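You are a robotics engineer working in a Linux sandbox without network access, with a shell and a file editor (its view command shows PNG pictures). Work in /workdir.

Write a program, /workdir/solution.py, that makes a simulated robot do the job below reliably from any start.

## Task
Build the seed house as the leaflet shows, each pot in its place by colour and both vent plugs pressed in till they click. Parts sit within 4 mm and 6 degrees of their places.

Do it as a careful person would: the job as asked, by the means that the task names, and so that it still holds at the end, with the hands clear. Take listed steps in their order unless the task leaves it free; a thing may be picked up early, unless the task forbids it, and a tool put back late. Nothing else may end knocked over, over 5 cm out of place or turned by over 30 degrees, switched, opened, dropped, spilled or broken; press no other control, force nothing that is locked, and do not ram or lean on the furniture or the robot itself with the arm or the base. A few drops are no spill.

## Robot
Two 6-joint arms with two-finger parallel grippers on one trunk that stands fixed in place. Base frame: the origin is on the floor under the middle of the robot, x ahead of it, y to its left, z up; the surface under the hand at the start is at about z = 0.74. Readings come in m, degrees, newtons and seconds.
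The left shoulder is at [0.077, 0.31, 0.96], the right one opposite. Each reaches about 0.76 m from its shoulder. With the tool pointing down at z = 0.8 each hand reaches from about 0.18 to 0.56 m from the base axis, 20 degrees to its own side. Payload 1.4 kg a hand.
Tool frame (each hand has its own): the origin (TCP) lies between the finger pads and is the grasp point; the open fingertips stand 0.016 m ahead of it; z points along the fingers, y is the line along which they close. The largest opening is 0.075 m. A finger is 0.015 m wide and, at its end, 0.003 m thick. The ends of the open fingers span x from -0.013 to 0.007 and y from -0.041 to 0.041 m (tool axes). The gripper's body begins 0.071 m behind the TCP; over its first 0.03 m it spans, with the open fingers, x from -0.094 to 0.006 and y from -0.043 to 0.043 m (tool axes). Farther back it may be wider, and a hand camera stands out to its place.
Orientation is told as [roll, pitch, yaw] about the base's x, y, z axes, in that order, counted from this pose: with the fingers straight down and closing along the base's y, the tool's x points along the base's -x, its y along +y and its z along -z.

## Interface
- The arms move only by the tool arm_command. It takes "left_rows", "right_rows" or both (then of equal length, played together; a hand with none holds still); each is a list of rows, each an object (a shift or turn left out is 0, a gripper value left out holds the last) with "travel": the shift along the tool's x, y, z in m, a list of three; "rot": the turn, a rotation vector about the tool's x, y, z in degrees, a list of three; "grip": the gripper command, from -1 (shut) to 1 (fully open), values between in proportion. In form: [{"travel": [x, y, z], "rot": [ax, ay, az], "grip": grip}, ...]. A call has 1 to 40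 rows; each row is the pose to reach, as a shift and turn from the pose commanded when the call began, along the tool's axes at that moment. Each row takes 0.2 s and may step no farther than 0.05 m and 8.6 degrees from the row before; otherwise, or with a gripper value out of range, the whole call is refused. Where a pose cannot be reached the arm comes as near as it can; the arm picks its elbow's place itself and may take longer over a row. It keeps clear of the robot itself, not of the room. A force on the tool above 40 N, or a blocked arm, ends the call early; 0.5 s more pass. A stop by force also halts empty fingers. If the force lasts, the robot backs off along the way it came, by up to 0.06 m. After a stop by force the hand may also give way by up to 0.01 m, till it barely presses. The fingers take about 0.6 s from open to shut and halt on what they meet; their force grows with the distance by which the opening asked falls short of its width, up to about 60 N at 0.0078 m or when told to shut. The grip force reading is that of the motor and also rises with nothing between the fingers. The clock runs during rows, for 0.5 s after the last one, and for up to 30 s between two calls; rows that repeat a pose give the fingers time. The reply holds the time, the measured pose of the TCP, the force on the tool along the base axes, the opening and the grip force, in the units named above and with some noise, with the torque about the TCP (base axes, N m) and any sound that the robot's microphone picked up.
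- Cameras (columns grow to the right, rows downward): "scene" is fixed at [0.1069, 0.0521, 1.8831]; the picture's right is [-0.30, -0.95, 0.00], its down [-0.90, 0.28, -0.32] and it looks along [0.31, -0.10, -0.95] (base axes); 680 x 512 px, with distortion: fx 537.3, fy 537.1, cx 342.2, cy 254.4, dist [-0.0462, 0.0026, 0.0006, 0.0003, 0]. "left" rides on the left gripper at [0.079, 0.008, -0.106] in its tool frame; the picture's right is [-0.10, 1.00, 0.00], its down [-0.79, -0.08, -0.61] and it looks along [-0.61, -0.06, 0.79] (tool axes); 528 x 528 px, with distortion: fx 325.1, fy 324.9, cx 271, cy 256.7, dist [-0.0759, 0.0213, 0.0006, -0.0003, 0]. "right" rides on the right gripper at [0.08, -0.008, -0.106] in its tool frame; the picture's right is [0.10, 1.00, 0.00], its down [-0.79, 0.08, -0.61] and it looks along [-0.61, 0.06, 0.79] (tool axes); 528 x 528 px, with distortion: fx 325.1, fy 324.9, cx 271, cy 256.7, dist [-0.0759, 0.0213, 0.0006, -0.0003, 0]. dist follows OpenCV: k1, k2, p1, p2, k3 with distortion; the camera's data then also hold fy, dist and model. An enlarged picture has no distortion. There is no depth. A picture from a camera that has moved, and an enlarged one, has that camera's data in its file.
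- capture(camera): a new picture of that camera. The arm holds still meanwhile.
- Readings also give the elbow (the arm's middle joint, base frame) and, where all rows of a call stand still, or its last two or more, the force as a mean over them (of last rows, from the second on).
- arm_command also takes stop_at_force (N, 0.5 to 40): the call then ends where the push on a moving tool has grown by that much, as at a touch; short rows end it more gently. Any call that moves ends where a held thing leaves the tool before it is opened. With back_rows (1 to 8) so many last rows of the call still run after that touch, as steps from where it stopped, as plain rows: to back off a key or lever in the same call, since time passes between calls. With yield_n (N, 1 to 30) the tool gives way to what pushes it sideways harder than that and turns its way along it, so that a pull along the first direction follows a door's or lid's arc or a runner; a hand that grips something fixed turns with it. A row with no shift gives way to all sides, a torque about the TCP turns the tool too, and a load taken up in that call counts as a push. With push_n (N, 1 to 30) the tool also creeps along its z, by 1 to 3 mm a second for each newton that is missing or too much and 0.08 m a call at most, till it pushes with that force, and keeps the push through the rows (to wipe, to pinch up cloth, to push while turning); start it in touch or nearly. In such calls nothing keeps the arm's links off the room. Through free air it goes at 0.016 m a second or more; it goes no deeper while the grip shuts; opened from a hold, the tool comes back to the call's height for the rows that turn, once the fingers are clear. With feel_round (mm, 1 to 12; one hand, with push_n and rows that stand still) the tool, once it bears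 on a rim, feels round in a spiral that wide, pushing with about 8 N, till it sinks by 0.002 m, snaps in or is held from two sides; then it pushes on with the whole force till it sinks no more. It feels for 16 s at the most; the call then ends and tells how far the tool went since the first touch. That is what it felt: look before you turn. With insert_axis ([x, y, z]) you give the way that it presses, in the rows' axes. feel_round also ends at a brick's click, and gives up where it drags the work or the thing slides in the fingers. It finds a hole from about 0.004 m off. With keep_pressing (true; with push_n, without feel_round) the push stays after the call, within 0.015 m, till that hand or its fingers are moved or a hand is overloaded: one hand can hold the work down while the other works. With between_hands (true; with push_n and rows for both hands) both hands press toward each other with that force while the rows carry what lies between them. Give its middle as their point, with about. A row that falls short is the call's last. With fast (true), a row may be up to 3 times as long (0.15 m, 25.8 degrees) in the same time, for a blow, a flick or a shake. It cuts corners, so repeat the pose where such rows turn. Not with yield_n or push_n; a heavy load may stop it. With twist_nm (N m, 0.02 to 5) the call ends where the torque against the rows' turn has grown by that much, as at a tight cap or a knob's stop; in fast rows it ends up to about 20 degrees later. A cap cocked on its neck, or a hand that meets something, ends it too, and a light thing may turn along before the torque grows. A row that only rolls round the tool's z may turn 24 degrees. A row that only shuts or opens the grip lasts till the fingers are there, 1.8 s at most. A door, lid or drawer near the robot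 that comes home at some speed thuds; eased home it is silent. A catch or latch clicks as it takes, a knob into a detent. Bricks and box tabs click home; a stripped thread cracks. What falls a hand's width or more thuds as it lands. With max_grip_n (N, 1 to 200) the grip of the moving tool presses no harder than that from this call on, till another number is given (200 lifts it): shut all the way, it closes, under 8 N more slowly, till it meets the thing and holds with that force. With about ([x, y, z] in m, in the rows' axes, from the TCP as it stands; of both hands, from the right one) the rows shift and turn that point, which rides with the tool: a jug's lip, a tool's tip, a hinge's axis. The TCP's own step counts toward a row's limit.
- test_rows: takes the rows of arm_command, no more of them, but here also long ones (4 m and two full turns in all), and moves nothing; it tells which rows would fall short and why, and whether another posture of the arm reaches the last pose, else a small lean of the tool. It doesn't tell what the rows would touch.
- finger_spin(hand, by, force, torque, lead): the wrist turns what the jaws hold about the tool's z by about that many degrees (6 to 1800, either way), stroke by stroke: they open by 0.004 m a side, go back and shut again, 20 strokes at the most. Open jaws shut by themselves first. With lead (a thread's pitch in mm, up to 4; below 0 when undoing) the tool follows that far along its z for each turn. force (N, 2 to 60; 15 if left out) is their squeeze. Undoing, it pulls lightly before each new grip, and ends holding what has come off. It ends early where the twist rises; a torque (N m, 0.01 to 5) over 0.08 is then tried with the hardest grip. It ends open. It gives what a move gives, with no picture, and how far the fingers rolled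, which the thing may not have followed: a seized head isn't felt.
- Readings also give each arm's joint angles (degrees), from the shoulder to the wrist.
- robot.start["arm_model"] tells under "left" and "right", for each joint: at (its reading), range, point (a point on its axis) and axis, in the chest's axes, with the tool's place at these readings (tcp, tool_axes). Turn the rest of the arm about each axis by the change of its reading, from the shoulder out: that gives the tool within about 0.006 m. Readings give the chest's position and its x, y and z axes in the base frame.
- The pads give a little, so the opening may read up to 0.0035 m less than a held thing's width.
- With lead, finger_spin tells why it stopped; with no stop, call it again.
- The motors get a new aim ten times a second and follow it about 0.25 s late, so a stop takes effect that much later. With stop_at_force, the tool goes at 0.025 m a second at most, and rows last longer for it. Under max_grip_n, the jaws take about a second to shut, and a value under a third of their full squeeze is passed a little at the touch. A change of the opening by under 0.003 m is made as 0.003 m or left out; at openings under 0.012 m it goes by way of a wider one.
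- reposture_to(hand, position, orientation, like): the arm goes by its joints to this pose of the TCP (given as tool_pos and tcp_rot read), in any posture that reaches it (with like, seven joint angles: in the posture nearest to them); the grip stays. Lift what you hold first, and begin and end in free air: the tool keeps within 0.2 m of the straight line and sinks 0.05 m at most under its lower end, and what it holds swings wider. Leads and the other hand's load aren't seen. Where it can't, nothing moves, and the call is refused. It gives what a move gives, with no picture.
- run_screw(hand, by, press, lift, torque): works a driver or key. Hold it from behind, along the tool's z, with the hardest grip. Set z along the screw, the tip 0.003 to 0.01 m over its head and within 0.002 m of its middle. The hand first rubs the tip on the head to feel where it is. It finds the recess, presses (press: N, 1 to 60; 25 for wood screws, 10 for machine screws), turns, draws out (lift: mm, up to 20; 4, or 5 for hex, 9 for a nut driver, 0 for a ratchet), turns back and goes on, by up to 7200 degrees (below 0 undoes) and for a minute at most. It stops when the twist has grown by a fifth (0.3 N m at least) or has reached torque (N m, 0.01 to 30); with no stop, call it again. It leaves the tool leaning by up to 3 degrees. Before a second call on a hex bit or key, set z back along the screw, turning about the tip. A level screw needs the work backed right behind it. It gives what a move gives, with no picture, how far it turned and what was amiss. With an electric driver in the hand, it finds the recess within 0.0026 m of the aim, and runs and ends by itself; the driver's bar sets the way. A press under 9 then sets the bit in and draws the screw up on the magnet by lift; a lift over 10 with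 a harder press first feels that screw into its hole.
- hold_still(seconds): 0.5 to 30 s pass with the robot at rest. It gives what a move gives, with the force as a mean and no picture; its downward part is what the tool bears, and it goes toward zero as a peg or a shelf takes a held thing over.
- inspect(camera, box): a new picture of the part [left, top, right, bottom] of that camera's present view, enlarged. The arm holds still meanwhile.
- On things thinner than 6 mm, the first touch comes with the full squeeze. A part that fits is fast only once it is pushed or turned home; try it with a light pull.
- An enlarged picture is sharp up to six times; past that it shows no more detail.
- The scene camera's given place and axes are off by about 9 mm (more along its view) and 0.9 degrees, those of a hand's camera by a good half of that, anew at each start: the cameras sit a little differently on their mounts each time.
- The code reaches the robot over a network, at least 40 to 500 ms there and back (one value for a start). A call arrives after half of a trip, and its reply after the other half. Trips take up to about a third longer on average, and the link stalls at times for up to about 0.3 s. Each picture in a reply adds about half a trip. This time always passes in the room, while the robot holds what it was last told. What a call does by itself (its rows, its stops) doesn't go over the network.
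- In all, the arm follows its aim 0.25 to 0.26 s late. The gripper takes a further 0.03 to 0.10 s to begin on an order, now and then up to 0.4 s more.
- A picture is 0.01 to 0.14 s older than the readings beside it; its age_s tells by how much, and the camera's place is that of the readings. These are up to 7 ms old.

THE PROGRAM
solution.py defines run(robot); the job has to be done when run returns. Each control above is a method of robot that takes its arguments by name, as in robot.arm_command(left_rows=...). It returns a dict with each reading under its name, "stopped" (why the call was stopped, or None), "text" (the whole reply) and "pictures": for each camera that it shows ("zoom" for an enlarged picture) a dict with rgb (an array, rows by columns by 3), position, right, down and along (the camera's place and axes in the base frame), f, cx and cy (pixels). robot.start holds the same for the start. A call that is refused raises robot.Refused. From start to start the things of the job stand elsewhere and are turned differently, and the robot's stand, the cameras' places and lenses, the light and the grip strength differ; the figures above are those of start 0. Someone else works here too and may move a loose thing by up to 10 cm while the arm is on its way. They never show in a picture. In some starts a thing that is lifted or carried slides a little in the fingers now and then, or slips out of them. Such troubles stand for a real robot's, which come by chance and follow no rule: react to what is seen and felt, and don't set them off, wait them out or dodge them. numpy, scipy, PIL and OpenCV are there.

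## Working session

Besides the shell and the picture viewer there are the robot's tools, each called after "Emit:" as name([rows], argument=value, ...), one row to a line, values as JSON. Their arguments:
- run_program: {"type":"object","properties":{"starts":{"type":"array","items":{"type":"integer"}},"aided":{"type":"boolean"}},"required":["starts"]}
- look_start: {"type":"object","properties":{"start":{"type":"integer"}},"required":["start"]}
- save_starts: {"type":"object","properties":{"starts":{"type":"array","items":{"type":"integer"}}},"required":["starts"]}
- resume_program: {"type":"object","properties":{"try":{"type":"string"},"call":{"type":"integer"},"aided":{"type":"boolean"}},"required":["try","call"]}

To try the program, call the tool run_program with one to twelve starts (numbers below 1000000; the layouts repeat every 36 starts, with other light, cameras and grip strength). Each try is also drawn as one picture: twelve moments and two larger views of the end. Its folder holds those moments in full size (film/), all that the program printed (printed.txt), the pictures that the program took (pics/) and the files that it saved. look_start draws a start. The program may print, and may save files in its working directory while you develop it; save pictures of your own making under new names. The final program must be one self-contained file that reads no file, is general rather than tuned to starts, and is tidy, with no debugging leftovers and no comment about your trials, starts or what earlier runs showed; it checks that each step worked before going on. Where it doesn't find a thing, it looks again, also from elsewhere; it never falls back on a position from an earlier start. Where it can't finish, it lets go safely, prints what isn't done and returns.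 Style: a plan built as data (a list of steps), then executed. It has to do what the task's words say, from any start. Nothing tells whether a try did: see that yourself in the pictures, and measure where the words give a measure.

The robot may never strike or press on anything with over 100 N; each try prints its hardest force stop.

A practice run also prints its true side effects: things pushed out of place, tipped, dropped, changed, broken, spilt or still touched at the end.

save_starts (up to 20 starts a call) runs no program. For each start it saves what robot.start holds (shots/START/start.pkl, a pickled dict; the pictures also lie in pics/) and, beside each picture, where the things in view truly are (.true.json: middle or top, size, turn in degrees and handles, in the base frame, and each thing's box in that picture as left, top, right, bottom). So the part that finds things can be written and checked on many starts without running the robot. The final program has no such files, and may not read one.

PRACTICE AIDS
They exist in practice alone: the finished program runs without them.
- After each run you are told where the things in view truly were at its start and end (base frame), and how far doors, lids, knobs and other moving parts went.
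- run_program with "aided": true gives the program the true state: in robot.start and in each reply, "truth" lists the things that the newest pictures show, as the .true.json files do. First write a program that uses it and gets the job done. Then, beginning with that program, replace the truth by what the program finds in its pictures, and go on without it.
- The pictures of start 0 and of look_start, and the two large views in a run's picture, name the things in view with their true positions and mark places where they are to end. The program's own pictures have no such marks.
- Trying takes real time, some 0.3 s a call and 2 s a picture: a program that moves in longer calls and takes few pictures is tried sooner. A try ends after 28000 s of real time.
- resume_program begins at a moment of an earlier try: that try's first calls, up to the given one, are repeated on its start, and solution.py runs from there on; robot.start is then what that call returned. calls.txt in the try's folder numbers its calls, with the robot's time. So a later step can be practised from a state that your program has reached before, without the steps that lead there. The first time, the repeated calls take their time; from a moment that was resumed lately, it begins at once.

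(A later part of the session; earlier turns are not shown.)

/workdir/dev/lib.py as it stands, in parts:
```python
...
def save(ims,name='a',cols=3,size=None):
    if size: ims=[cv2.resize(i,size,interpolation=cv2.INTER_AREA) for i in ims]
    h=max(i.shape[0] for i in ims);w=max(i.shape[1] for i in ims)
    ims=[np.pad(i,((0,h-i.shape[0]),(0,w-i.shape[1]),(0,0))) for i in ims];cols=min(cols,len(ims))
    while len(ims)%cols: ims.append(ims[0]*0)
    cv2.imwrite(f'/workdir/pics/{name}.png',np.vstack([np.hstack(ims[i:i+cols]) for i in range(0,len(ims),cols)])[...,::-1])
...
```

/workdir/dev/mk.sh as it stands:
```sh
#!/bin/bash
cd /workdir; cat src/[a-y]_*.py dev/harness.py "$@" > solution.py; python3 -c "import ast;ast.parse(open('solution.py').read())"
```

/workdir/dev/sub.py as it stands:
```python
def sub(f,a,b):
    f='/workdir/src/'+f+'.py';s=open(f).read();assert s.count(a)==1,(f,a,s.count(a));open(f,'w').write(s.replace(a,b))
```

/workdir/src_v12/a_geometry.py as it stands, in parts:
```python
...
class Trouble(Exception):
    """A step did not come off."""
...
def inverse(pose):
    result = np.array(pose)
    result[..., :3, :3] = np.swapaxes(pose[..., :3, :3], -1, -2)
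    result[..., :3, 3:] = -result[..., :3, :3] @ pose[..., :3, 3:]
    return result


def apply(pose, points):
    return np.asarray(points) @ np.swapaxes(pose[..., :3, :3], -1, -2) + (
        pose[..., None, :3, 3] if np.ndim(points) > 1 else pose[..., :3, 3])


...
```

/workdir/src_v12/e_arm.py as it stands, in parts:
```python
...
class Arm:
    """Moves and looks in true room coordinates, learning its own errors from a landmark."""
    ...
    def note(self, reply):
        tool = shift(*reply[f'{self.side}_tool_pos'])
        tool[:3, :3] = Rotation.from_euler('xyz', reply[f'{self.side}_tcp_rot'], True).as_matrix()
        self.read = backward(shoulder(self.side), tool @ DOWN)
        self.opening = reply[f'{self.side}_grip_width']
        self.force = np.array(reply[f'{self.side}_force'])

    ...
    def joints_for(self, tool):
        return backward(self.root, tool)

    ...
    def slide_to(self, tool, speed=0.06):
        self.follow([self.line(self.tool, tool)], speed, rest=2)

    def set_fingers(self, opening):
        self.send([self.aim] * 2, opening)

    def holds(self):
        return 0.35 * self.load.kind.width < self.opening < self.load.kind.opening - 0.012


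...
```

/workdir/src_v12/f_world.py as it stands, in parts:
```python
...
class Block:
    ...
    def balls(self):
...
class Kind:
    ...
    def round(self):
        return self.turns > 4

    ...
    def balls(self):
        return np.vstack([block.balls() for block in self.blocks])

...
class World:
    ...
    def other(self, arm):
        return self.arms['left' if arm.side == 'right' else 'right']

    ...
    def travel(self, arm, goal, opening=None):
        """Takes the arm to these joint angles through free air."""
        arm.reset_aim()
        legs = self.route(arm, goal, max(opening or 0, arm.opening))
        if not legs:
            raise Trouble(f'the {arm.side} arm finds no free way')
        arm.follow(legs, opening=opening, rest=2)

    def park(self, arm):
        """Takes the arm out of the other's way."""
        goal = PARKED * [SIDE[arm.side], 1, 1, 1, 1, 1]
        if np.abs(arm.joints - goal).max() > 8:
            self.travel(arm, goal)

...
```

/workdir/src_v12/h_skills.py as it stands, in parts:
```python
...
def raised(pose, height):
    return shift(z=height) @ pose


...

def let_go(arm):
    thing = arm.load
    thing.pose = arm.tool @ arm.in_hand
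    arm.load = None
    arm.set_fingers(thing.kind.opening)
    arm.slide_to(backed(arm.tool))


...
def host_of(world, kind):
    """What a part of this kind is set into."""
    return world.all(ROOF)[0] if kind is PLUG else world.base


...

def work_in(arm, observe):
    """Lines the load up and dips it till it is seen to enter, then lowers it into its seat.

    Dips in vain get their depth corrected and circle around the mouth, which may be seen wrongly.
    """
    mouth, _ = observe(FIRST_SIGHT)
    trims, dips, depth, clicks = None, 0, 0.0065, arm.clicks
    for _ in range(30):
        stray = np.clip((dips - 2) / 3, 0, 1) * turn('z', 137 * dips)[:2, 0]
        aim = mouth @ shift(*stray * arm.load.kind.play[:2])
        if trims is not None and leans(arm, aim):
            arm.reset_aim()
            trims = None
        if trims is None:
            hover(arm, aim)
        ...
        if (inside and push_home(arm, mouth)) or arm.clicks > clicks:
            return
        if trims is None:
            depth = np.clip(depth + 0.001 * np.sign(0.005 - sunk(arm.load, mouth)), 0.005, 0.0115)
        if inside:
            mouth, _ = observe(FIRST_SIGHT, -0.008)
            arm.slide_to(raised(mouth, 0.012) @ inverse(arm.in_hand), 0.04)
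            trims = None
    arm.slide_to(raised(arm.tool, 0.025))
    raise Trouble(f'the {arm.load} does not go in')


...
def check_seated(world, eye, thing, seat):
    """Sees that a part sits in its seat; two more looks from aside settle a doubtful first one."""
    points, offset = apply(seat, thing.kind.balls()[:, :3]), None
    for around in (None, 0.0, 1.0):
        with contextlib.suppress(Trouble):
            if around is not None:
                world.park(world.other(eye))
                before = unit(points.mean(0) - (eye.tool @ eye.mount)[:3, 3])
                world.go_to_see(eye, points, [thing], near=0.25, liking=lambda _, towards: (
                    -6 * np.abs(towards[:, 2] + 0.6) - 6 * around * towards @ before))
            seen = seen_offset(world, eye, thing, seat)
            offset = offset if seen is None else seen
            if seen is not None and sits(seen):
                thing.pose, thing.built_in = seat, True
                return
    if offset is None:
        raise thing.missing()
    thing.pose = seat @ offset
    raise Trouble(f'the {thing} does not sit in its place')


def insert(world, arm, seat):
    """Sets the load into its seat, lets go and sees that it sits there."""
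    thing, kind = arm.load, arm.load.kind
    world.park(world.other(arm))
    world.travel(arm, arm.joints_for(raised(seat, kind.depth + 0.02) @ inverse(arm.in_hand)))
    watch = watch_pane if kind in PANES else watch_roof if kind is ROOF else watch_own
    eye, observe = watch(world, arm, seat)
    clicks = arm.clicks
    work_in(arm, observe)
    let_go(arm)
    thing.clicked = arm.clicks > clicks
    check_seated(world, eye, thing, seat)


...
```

View /workdir/pics/a.png

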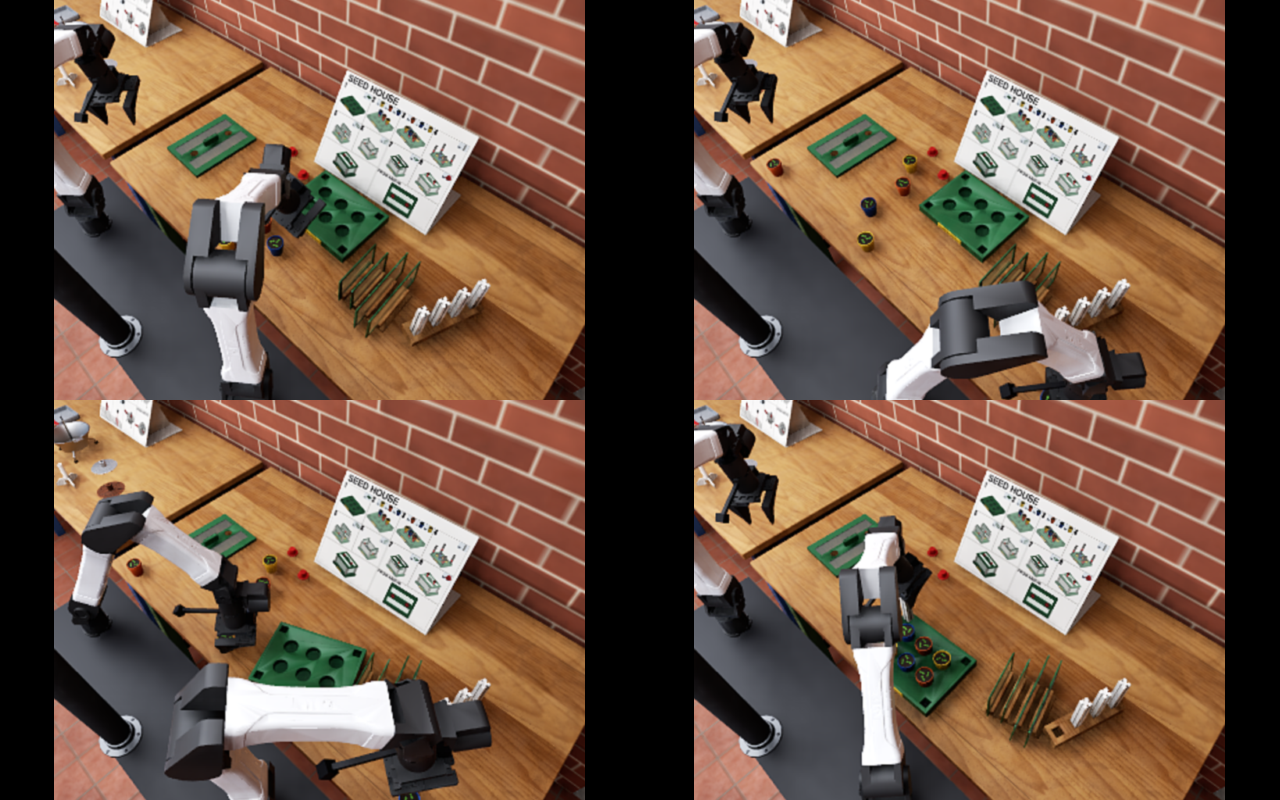

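```bash
cd /workdir; ls runs/063_start207/pics | grep png | sed -n '24,44p' | tr '\n' ' '; python3 - <<'E'
from PIL import Image
import glob
fs=sorted(glob.glob('runs/063_start207/pics/*.png'))
fs=[f for f in fs if 100<=int(f.split('/')[-1][:3])<=128]
print(fs)
o=Image.new('RGB',(3*528,2*528))
for i,f in enumerate(fs[:6]): o.paste(Image.open(f).resize((528,528)),(i%3*528,i//3*528))
o.save('pics/a.png')
o=Image.new('RGB',(3*528,2*528))
for i,f in enumerate(['634_left','635_zoom','636_zoom','640_left','644_left','646_left']): o.paste(Image.open('runs/063_start201/pics/%s.png'%f).resize((528,528)),(i%3*528,i//3*528))
o.save('pics/b.png')
E
```

```text
066_right.png 068_right.png 070_right.png 073_right.png 076_right.png 083_left.png 087_left.png 091_left.png 095_left.png 101_right.png 106_right.png 110_right.png 114_right.png 119_right.png 131_right.png 133_right.png 135_right.png 138_right.png 144_left.png 149_left.png 152_left.png ['runs/063_start207/pics/101_right.png', 'runs/063_start207/pics/106_right.png', 'runs/063_start207/pics/110_right.png', 'runs/063_start207/pics/114_right.png', 'runs/063_start207/pics/119_right.png']
```

View /workdir/pics/a.png

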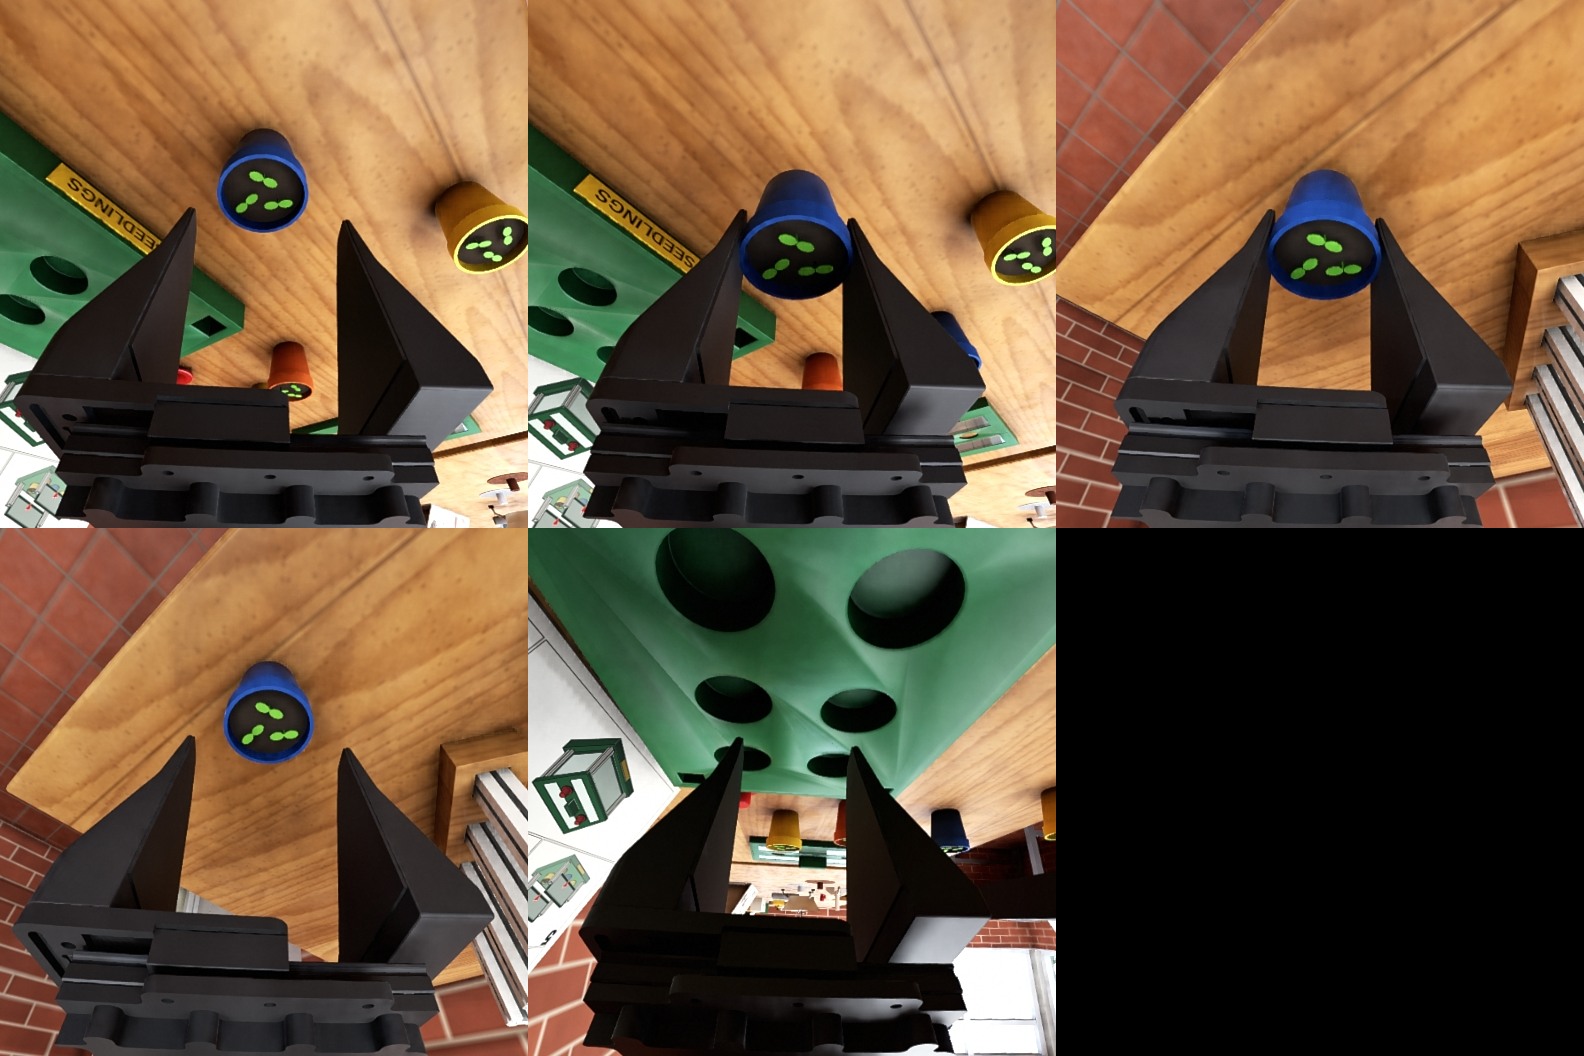

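View /workdir/pics/b.png

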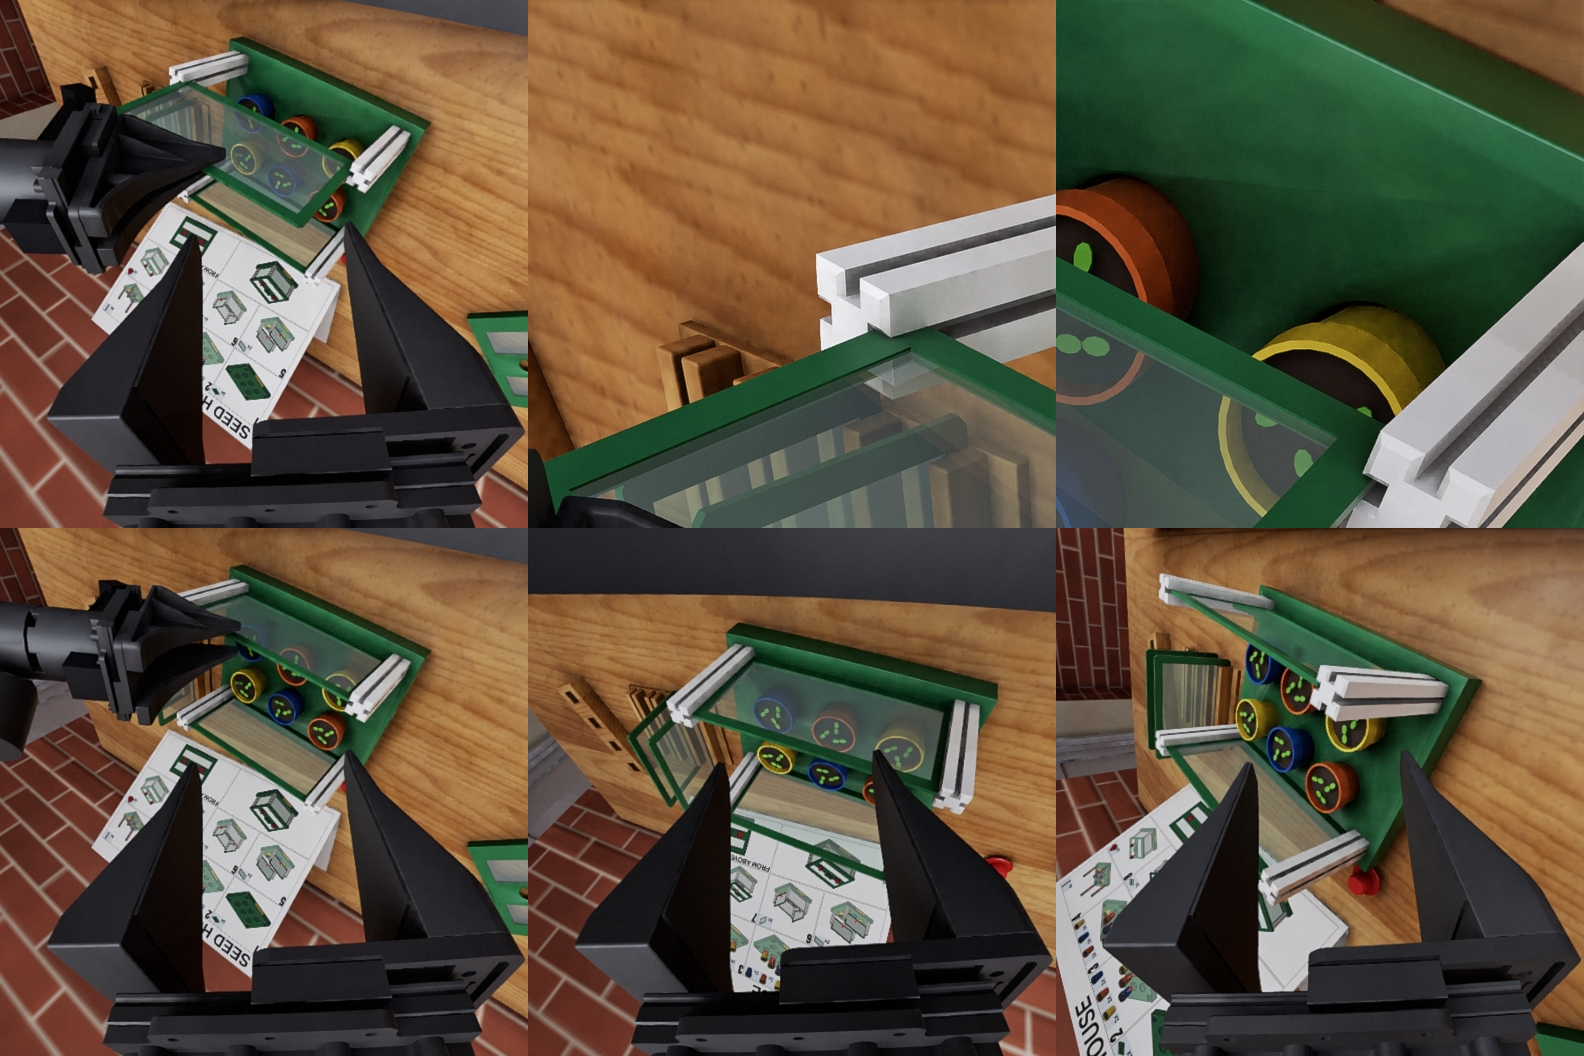

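```bash
cd /workdir; python3 - <<'E'
from PIL import Image
o=Image.new('RGB',(4*400,400))
for i,f in enumerate(['131_right','133_right','135_right','138_right']): o.paste(Image.open('runs/063_start207/pics/%s.png'%f).resize((400,400)),(i*400,0))
o.save('pics/a.png')
E
cat runs/063_start207/pics/131_right.json | tr -d '\n ' ; echo; cat runs/063_start207/pics/119_right.json | tr -d '\n '; echo; grep -l "left the tool" runs/*/printed.txt | xargs grep -H "left the tool" | cut -c1-110 | tail -30; ls dev
```

```text
{"position":[0.3,-0.1263,1.2373],"right":[-0.271,-0.9313,-0.2433],"down":[-0.9568,0.2328,0.1742],"along":[-0.1056,0.28,-0.9542],"f":325.1,"cx":271.0,"cy":256.7,"fy":324.9,"dist":[-0.0759,0.0213,0.0006,-0.0003,0],"model":"radial","age_s":0.053}
{"position":[0.5654,-0.203,0.8681],"right":[-0.9934,-0.1102,-0.0319],"down":[-0.0726,0.3886,0.9185],"along":[-0.0889,0.9148,-0.394],"f":325.1,"cx":271.0,"cy":256.7,"fy":324.9,"dist":[-0.0759,0.0213,0.0006,-0.0003,0],"model":"radial","age_s":0.042}
runs/039_start101/printed.txt:put the roof on: the left arm fell short: stopped in row 7 (left hand): the held
runs/062_start197/printed.txt:put the roof on: the left arm fell short: stopped in row 8 (left hand): the held
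runs/062_start200/printed.txt:put the roof on: the left arm fell short: stopped in row 7 (left hand): the held
runs/063_start207/printed.txt:set the base within reach: the right arm fell short: stopped in row 9 (right han
cmp.py
colours.py
dims.py
dips.py
drift.py
dry.py
dryall.sh
e1.py
e2.py
e3.py
e4.py
edges.pkl
edges2.pkl
ends.py
fits.pkl
fits2.pkl
found0.pkl
found1.pkl
found10.pkl
found11.pkl
found12.pkl
found13.pkl
found14.pkl
found15.pkl
found16.pkl
found17.pkl
found18.pkl
found19.pkl
found2.pkl
found20.pkl
found21.pkl
found22.pkl
found23.pkl
found3.pkl
found4.pkl
found5.pkl
found6.pkl
found7.pkl
found8.pkl
found9.pkl
full.py
harness.py
hueeval.py
hueeval2.py
hueeval3.py
hues.py
inside.py
k0.py
kin0.py
layouts.pkl
layouts.py
leaf0.py
lib.py
lin.pkl
mk.sh
montage.py
mount.py
ortho.py
p.py
panelooks.pkl
panes.py
plot.py
potdata.py
reach.py
redo.py
reg.py
reg2.py
seg.py
show.py
solution_v12.py
sub.py
t1.py
t10.py
t11.py
t12.py
t13.py
t14.py
t15.py
t16.py
t17.py
t18.py
t19.py
t2.py
t20.py
t21.py
t22.py
t23.py
t24.py
t25.py
t26.py
t27.py
t28.py
t29.py
t3.py
t30.py
t31.py
t32.py
t33.py
t34.py
t35.py
t36.py
t37.py
t38.py
t39.py
t4.py
t40.py
t41.py
t42.py
t43.py
t44.py
t45.py
t46.py
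t47.py
t48.py
t49.py
t5.py
t50.py
t51.py
t52.py
t53.py
t54.py
t55.py
t56.py
t57.py
t58.py
t59.py
t6.py
t60.py
t62.py
t7.py
t8.py
t9.py
tilts.py
top.py
v0.py
w2.py
w3.py
wide.py
window.pkl
window.py
x1.py
x10.py
x11.py
x12.py
x13.py
x2.py
x3.py
x4.py
x5.py
x6.py
x7.py
x8.py
x9.py
xfer.py
yaw.py
```

View /workdir/pics/a.png

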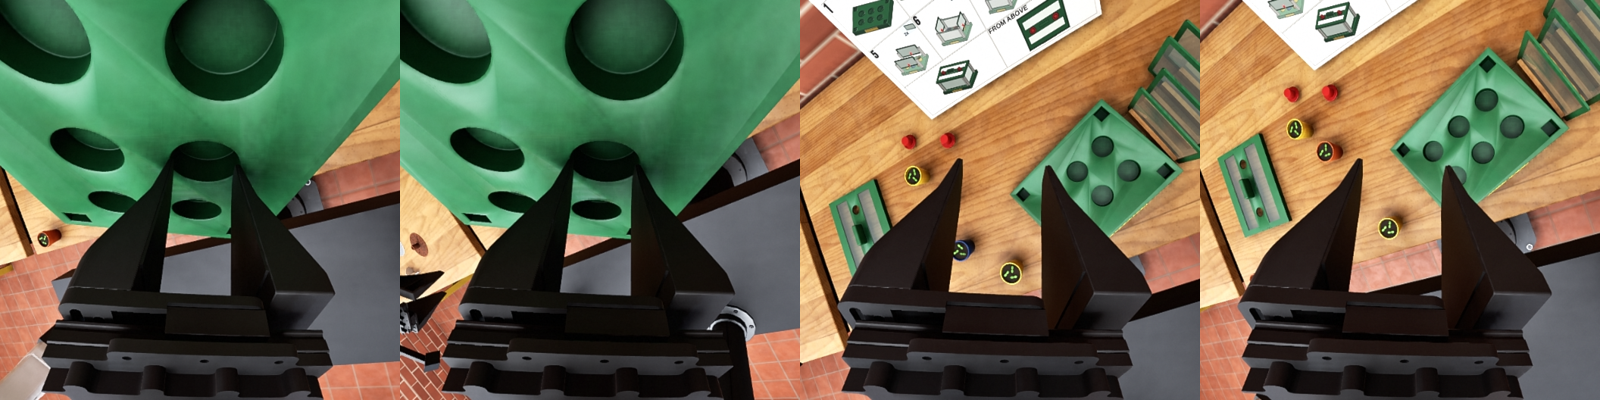

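```bash
cd /workdir; ls runs/063_start201/film; python3 - <<'E'
from PIL import Image
import glob
fs=sorted(glob.glob('runs/063_start201/film/*.png'))[-6:]
o=Image.new('RGB',(3*530,2*400))
for i,f in enumerate(fs): o.paste(Image.open(f).crop((55,0,585,400)),(i%3*530,i//3*400))
o.save('pics/a.png')
E
cat dev/t62.py; cat dev/lib.py | head -40
```

```text
00_0s.png
01_43s.png
02_70s.png
03_115s.png
04_181s.png
05_227s.png
06_320s.png
07_396s.png
08_555s.png
09_766s.png
10_850s.png
11_963s.png
_ra=Arm.reset_aim
def _reset(s):
    b=s.read.copy();old=s.aim;_ra(s);d=s.read-b
    if s.aim is old and CALLS[0]>4: note('  RESET REFUSED',b.round())
    if np.abs(d).max()>.45: note('  RESET moved',d.round(2),b.round())
Arm.reset_aim=_reset
_leans=leans
def leans(arm,m):
    r=_leans(arm,m)
    if r: note('   LEANS')
    return r
_nc=name_colours
def name_colours(W): _nc(W);note('  HUES',[(p.colour[0],round(p.hue)) for p in W.all(POT)])
_rec=recover
def recover(W):
    _rec(W)
import glob,pickle,time,json,sys,os
for _f in sorted(glob.glob('/workdir/src/[a-y]_*.py')): exec(compile(open(_f).read(),_f,'exec'))
np.set_printoptions(precision=3,suppress=True,linewidth=170)
def draw(pic,items,s=2,im=None):
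    if im is None: im=cv2.resize(pic.rgb,None,fx=s,fy=s,interpolation=cv2.INTER_CUBIC)
    for shape,pose,col in items:
        e=visible_edges(pic,shape,pose,())
        if len(e)==0: continue
        for u,v in pic.project(apply(pose,e[:,:3])): cv2.circle(im,(int(((u+.5)*s-.5)*16),int(((v+.5)*s-.5)*16)),14,col,-1,cv2.LINE_AA,4)
    return im
def save(ims,name='a',cols=3,size=None):
    if size: ims=[cv2.resize(i,size,interpolation=cv2.INTER_AREA) for i in ims]
    h=max(i.shape[0] for i in ims);w=max(i.shape[1] for i in ims)
    ims=[np.pad(i,((0,h-i.shape[0]),(0,w-i.shape[1]),(0,0))) for i in ims];cols=min(cols,len(ims))
    while len(ims)%cols: ims.append(ims[0]*0)
    cv2.imwrite(f'/workdir/pics/{name}.png',np.vstack([np.hstack(ims[i:i+cols]) for i in range(0,len(ims),cols)])[...,::-1])
def loadlog(path):
    L=pickle.load(open(path+'/log.pkl','rb'))
    for e in L:
        if 'pic' in e:
            p=Picture.__new__(Picture);p.__dict__.update(e['pic']);e['pic']=p
    return L
```

View /workdir/pics/a.png

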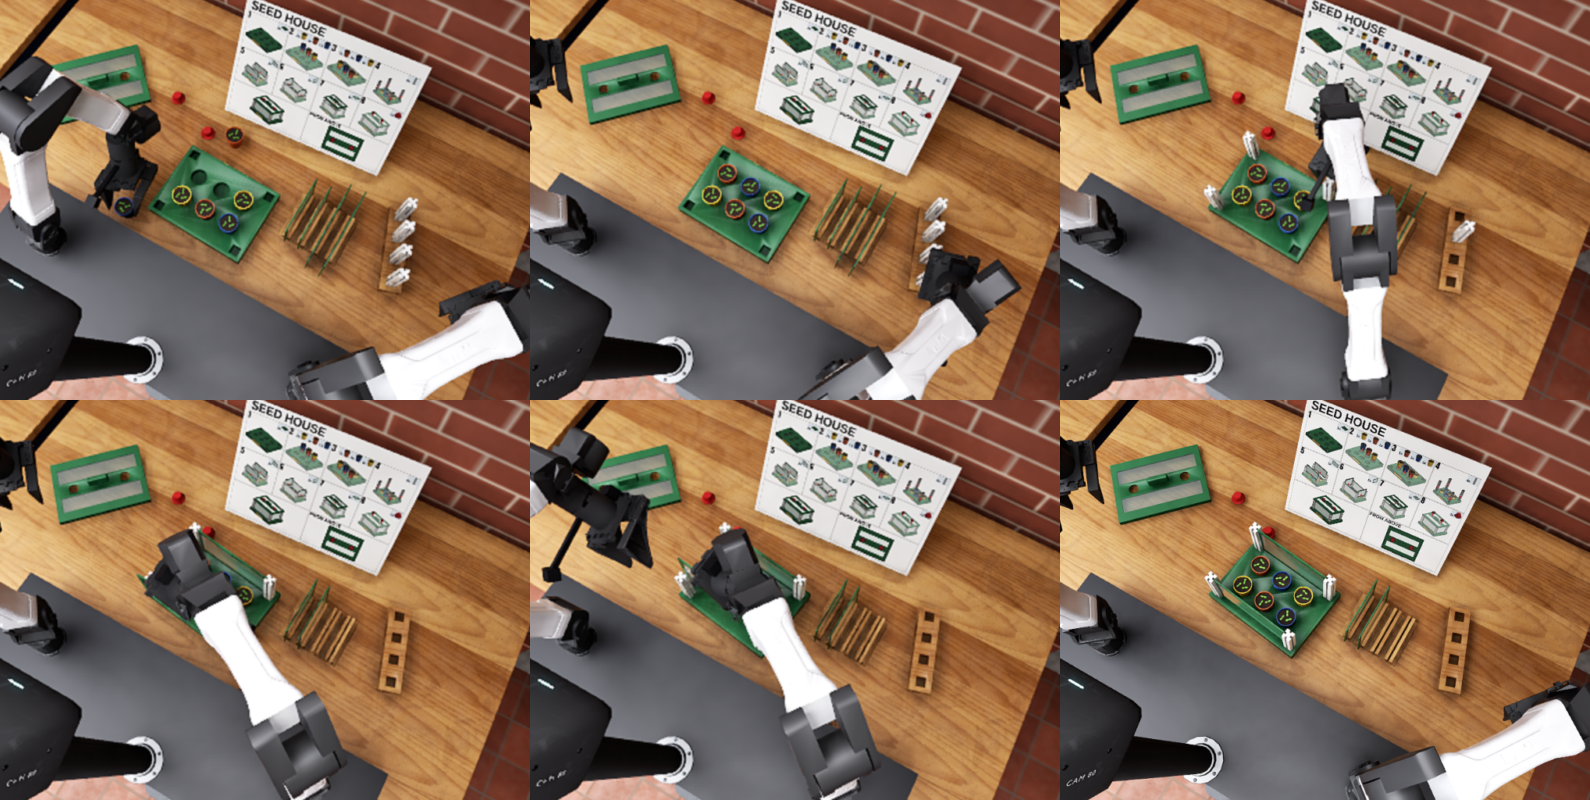

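```bash
cd /workdir; sed -n '345,446p' runs/063_start201/calls.txt | awk '{printf "%s(%d):%s ", $1,$2, substr($4,1,4)}'; echo;  ls runs/063_start201/pics | grep -v zoom | grep png | tail -42 | tr '\n' ' '; python3 - <<'E'
from PIL import Image,ImageDraw
import glob
fs=[f for f in sorted(glob.glob('runs/063_start201/pics/*.png')) if 'zoom' not in f][-34:-10]
o=Image.new('RGB',(6*264,4*264))
for i,f in enumerate(fs):
    m=Image.open(f).resize((264,264));ImageDraw.Draw(m).text((3,3),f[-13:-4],fill='yellow');o.paste(m,(i%6*264,i//6*264))
o.save('pics/a.png')
E
```

```text
345(609):arm_ 346(611):arm_ 347(612):repo 348(617):arm_ 349(621):arm_ 350(621):capt 351(621):insp 352(622):insp 353(624):arm_ 354(625):arm_ 355(626):arm_ 356(627):arm_ 357(628):arm_ 358(629):arm_ 359(631):arm_ 360(632):arm_ 361(633):arm_ 362(633):capt 363(633):insp 364(633):insp 365(635):arm_ 366(635):capt 367(636):insp 368(636):insp 369(641):arm_ 370(642):arm_ 371(644):arm_ 372(644):capt 373(646):repo 374(649):arm_ 375(650):repo 376(656):arm_ 377(656):capt 378(659):arm_ 379(660):arm_ 380(663):arm_ 381(663):repo 382(670):arm_ 383(674):arm_ 384(674):capt 385(674):insp 386(674):insp 387(678):arm_ 388(679):arm_ 389(680):arm_ 390(681):arm_ 391(682):arm_ 392(682):capt 393(682):insp 394(682):insp 395(685):arm_ 396(685):capt 397(685):insp 398(685):insp 399(689):arm_ 400(691):hold 401(692):hold 402(695):arm_ 403(696):repo 404(700):arm_ 405(705):arm_ 406(705):capt 407(705):insp 408(705):insp 409(710):arm_ 410(711):arm_ 411(712):arm_ 412(712):capt 413(712):insp 414(712):insp 415(714):arm_ 416(715):arm_ 417(716):arm_ 418(717):capt 419(717):insp 420(717):insp 421(719):arm_ 422(719):capt 423(720):insp 424(720):insp 425(724):arm_ 426(725):repo 427(726):hold 428(728):hold 429(728):repo 430(736):arm_ 431(736):capt 432(738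):arm_ 433(740):arm_ 434(742):arm_ 435(742):capt 436(744):repo 437(748):arm_ 438(748):repo 439(751):arm_ 440(751):capt 441(755):arm_ 442(756):arm_ 443(758):arm_ 444(759):repo 445(765):arm_ 446(769):arm_ 
363_right.png 366_right.png 369_right.png 371_right.png 374_right.png 377_right.png 379_right.png 383_right.png 386_right.png 394_left.png 406_left.png 410_left.png 416_left.png 422_right.png 429_left.png 437_left.png 442_left.png 454_left.png 460_left.png 466_left.png 470_left.png 480_right.png 484_right.png 489_right.png 497_left.png 504_left.png 519_left.png 533_left.png 547_left.png 553_left.png 557_left.png 578_left.png 582_left.png 596_left.png 602_left.png 606_left.png 619_left.png 630_left.png 634_left.png 640_left.png 644_left.png 646_left.png 
```

View /workdir/pics/a.png

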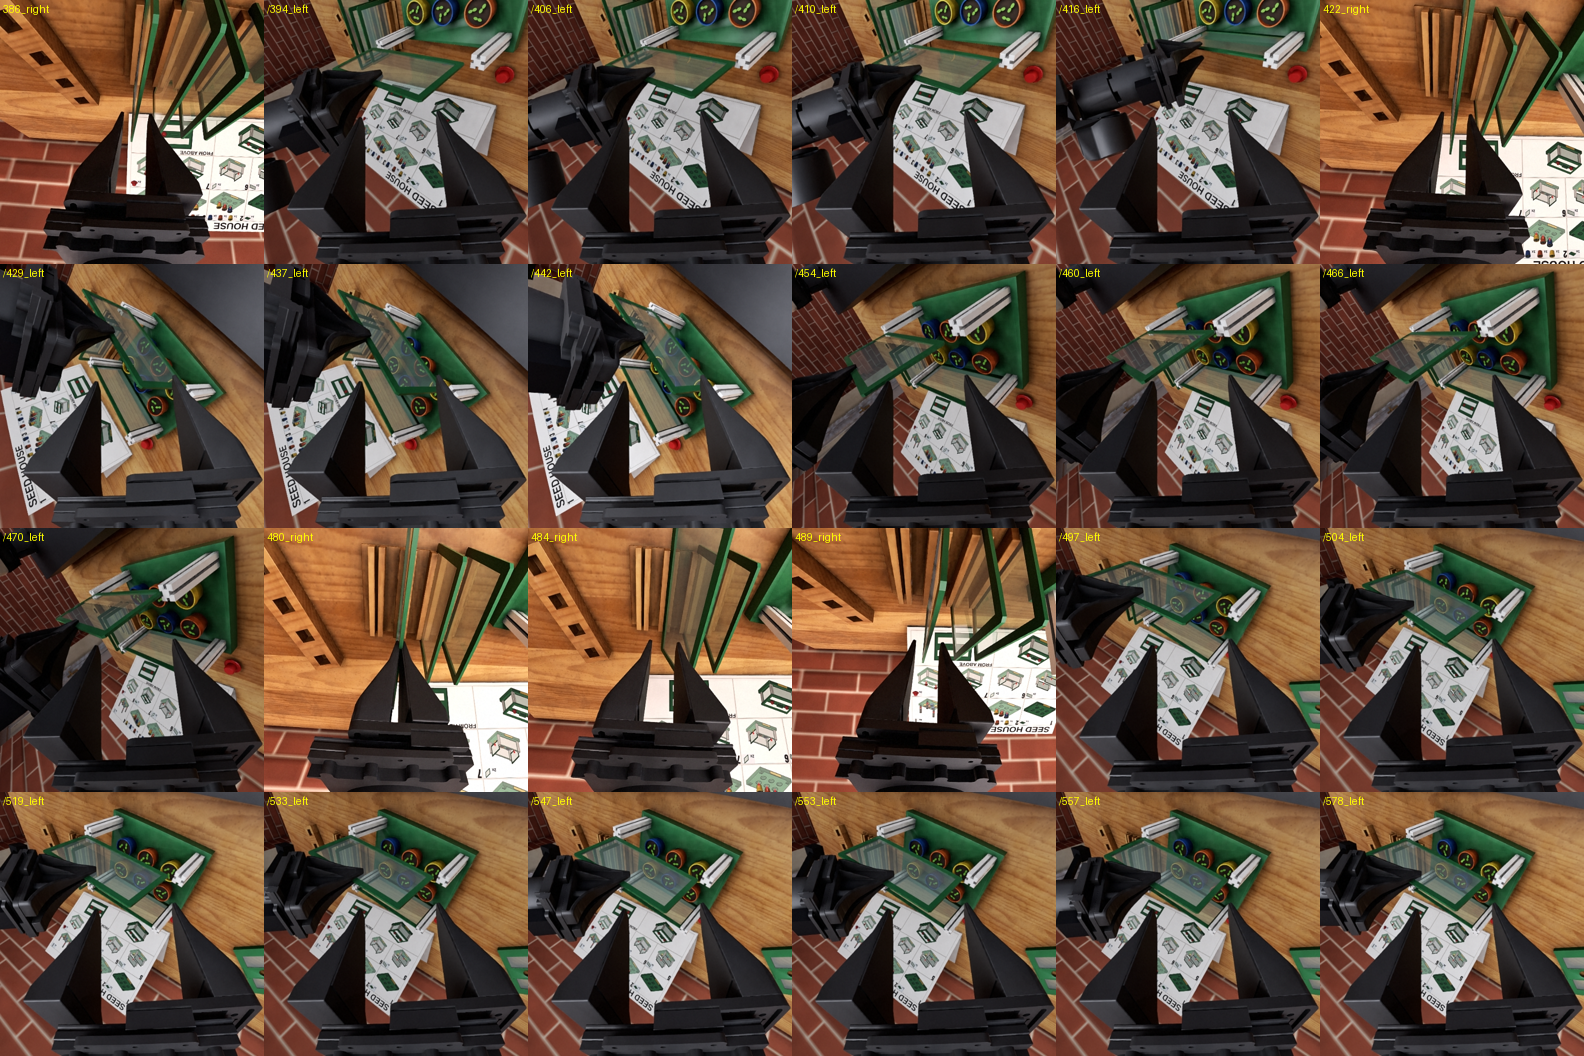

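```bash
cd /workdir; python3 - <<'E'
exec(open('dev/sub.py').read())
sub('h_skills','''def let_go(arm):
    thing = arm.load
    thing.pose = arm.tool @ arm.in_hand
    arm.load = None
    arm.set_fingers(thing.kind.opening)
''','''def let_go(arm):
    """Fingers that have lost their load open only a little, or they might wedge in a hole."""
    opening = arm.load.kind.opening if arm.holds() else arm.opening + 0.01
    arm.load.pose, arm.load = arm.tool @ arm.in_hand, None
    arm.set_fingers(opening)
''')
sub('h_skills','''    points, offset = apply(seat, thing.kind.balls()[:, :3]), None
    for around in (None, 0.0, 1.0):
        with contextlib.suppress(Trouble):
''','''    host = host_of(world, thing.kind)
    points, place, offset = apply(seat, thing.kind.balls()[:, :3]), inverse(host.pose) @ seat, None
    for around in (None, 0.0, 1.0):
        seat = host.pose @ place
        with contextlib.suppress(Trouble):
''')
sub('h_skills','''    thing.pose = seat @ offset
''','''    thing.pose = host.pose @ place @ offset
''')
sub('h_skills','''    arm.slide_to(raised(arm.tool, 0.025))
    raise Trouble(f'the {arm.load} does not go in')
''','''    raise Trouble(f'the {arm.load} does not go in')
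''')
sub('h_skills','''    thing, kind = arm.load, arm.load.kind
    world.park(world.other(arm))
    world.travel(arm, arm.joints_for(raised(seat, kind.depth + 0.02) @ inverse(arm.in_hand)))
''','''    thing, kind = arm.load, arm.load.kind
    above = raised(seat, kind.depth + 0.02)
    world.park(world.other(arm))
    world.travel(arm, arm.joints_for(above @ inverse(arm.in_hand)))
''')
sub('h_skills','''    work_in(arm, observe)
    let_go(arm)
''','''    try:
        work_in(arm, observe)
    except Trouble:  # straight out first, or the next move would drag the house along
        arm.slide_to(raised(arm.tool, (above - arm.tool @ arm.in_hand)[2, 3]))
        raise
    let_go(arm)
''')
E
grep -n "def let_go" -A7 src/h_skills.py; cat > dev/t64.py <<'E'
_send=Arm.send
def send(s,aims,opening=None):
    try: _send(s,aims,opening)
    except Trouble:
        note('  SHORT at',s.read.round(1),'wanted',np.asarray(aims)[-1].round(1));raise
Arm.send=send
_bt=best_turn
def best_turn(W,arm,goal,ins):
    r=_bt(W,arm,goal,ins)
    if ins: note('  turn cost %.2f'%r[0],arm.joints_for(r[1]@inverse(arm.in_hand)).round())
    return r
E
dev/mk.sh dev/full.py dev/t62.py dev/t64.py
```

```text
82:def let_go(arm):
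83-    """Fingers that have lost their load open only a little, or they might wedge in a hole."""
84-    opening = arm.load.kind.opening if arm.holds() else arm.opening + 0.01
85-    arm.load.pose, arm.load = arm.tool @ arm.in_hand, None
86-    arm.set_fingers(opening)
87-    arm.slide_to(backed(arm.tool))
88-
89-
```

```bash
cd /workdir; python3 - <<'E'
exec(open('dev/sub.py').read())
sub('h_skills','''    except Trouble:  # straight out first, or the next move would drag the house along
        arm.slide_to(raised(arm.tool, (above - arm.tool @ arm.in_hand)[2, 3]))
        raise
''','''    except Trouble:
        if arm.holds():  # straight out first, or the next move would drag the house along
            arm.slide_to(raised(arm.tool, (above - arm.tool @ arm.in_hand)[2, 3]))
        raise
''')
E
dev/mk.sh dev/full.py dev/t62.py dev/t64.py
```

```text
(no output)
```

Emit:
run_program(starts=[201,207])

```text
start 201: the program ran to its end; ended at 1039 s after 604 calls; force stops 0; side effects: none; picture: runs/064_start201/film.png
truly, at the start (base frame, m): seed house base middle [0.282, 0.041, 0.754], turned 11.0 degrees; seedling pot middle [0.208, 0.237, 0.763], turned -67.0 degrees; seedling pot middle [0.49, 0.105, 0.763], turned -16.0 degrees; seedling pot middle [0.226, 0.396, 0.763], turned 138.0 degrees; seedling pot middle [0.366, 0.313, 0.763], turned 74.0 degrees; seedling pot middle [0.258, 0.317, 0.763], turned 112.0 degrees; seedling pot middle [0.402, 0.227, 0.763], turned 156.0 degrees; corner post middle [0.454, -0.348, 0.808], turned -73.0 degrees; corner post middle [0.503, -0.333, 0.808], turned -73.0 degrees; corner post middle [0.404, -0.363, 0.808], turned -73.0 degrees; corner post middle [0.354, -0.378, 0.808],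 turned -73.0 degrees; long pane middle [0.389, -0.232, 0.796], turned -2.0 degrees; long pane middle [0.39, -0.196, 0.796], turned -2.0 degrees; short pane middle [0.391, -0.16, 0.796], turned -2.0 degrees; short pane middle [0.392, -0.124, 0.796], turned -2.0 degrees; seed house roof middle [0.464, 0.503, 0.758], turned -45.0 degrees
truly, at the end (base frame, m): seed house base middle [0.342, 0.018, 0.754], turned 1.0 degrees; seedling pot middle [0.343, -0.012, 0.773], turned 8.0 degrees; seedling pot middle [0.406, -0.01, 0.773], turned -59.0 degrees; seedling pot middle [0.279, -0.014, 0.773], turned -30.0 degrees; seedling pot middle [0.404, 0.053, 0.773], turned 45.0 degrees; seedling pot middle [0.277, 0.05, 0.773], turned -7.0 degrees; seedling pot middle [0.34, 0.052, 0.773], turned 142.0 degrees; corner post middle [0.238, -0.059, 0.808], turned 2.0 degrees; corner post middle [0.235, 0.092, 0.808], turned 1.0 degrees; corner post middle [0.449, -0.053, 0.808], turned -88.0 degrees; corner post middle [0.445, 0.097, 0.808], turned -89.0 degrees; long pane middle [0.341, 0.094, 0.818], turned 1.0 degrees; long pane middle [0.345, -0.056, 0.818], turned 1.0 degrees; short pane middle [0.237, 0.016, 0.818], turned 92.0 degrees; short pane middle [0.447, 0.022, 0.818], turned -89.0 degrees; seed house roof middle [0.342, 0.02, 0.881], turned 2.0 degrees
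set the front row of pots: the base is not where it was
The seed house is built.

start 207: the program ran to its end; ended at 1102 s after 509 calls; force stops 0; side effects: none; picture: runs/064_start207/film.png
truly, at the start (base frame, m): seed house base middle [0.548, -0.061, 0.754], turned -92.0 degrees; seedling pot middle [0.359, -0.028, 0.763], turned -21.0 degrees; seedling pot middle [0.474, 0.151, 0.763], turned -50.0 degrees; seedling pot middle [0.277, 0.079, 0.763], turned -54.0 degrees; seedling pot middle [0.551, 0.203, 0.763], turned 179.0 degrees; seedling pot middle [0.357, 0.165, 0.763], turned 76.0 degrees; seedling pot middle [0.386, 0.049, 0.763], turned -165.0 degrees; corner post middle [0.519, -0.471, 0.808], turned -113.0 degrees; corner post middle [0.566, -0.492, 0.808], turned -113.0 degrees; corner post middle [0.471, -0.451, 0.808], turned -113.0 degrees; corner post middle [0.423, -0.43, 0.808], turned -113.0 degrees; long pane middle [0.435, -0.353, 0.796], turned 1.0 degrees; long pane middle [0.435, -0.317, 0.796], turned 1.0 degrees; short pane middle [0.434, -0.281, 0.796], turned 1.0 degrees; short pane middle [0.433, -0.245, 0.796], turned 1.0 degrees; seed house roof middle [0.493, 0.434, 0.758], turned 178.0 degrees
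truly, at the end (base frame, m): seed house base middle [0.335, -0.082, 0.754], turned -80.0 degrees; seedling pot middle [0.304, -0.088, 0.773], turned -87.0 degrees; seedling pot middle [0.366, -0.076, 0.773], turned -115.0 degrees; seedling pot middle [0.293, -0.023, 0.773], turned 16.0 degrees; seedling pot middle [0.378, -0.139, 0.773], turned 127.0 degrees; seedling pot middle [0.357, -0.014, 0.773], turned 55.0 degrees; seedling pot middle [0.315, -0.149, 0.773], turned -170.0 degrees; corner post middle [0.391, 0.034, 0.808], turned -80.0 degrees; corner post middle [0.566, -0.492, 0.808], turned -113.0 degrees; corner post middle [0.428, -0.172, 0.808], turned -80.0 degrees; corner post middle [0.244, 0.009, 0.808], turned 10.0 degrees; long pane middle [0.435, -0.353, 0.796], turned 1.0 degrees; long pane middle [0.435, -0.317, 0.796], turned 1.0 degrees; short pane middle [0.434, -0.281, 0.796], turned 1.0 degrees; short pane middle [0.433, -0.245, 0.796], turned 1.0 degrees; seed house roof middle [0.493, 0.434, 0.758], turned 178.0 degrees
stand the posts in their sockets: the post is not where it was
stand the posts in their sockets: the post is not to be found
stand the posts in their sockets: the post is not where it was
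stand the posts in their sockets: the post is not to be found
stand the posts in their sockets: the post is not to be found
stand the posts in their sockets: the post is not to be found
stand the posts in their sockets: the post is not to be found
stand the posts in their sockets: the post is not to be found
Not done: stand the posts in their sockets; slide the long panes in; slide the short panes in; put the roof on; set the plugs in the vents; press the plugs till they click; take the hands away
```

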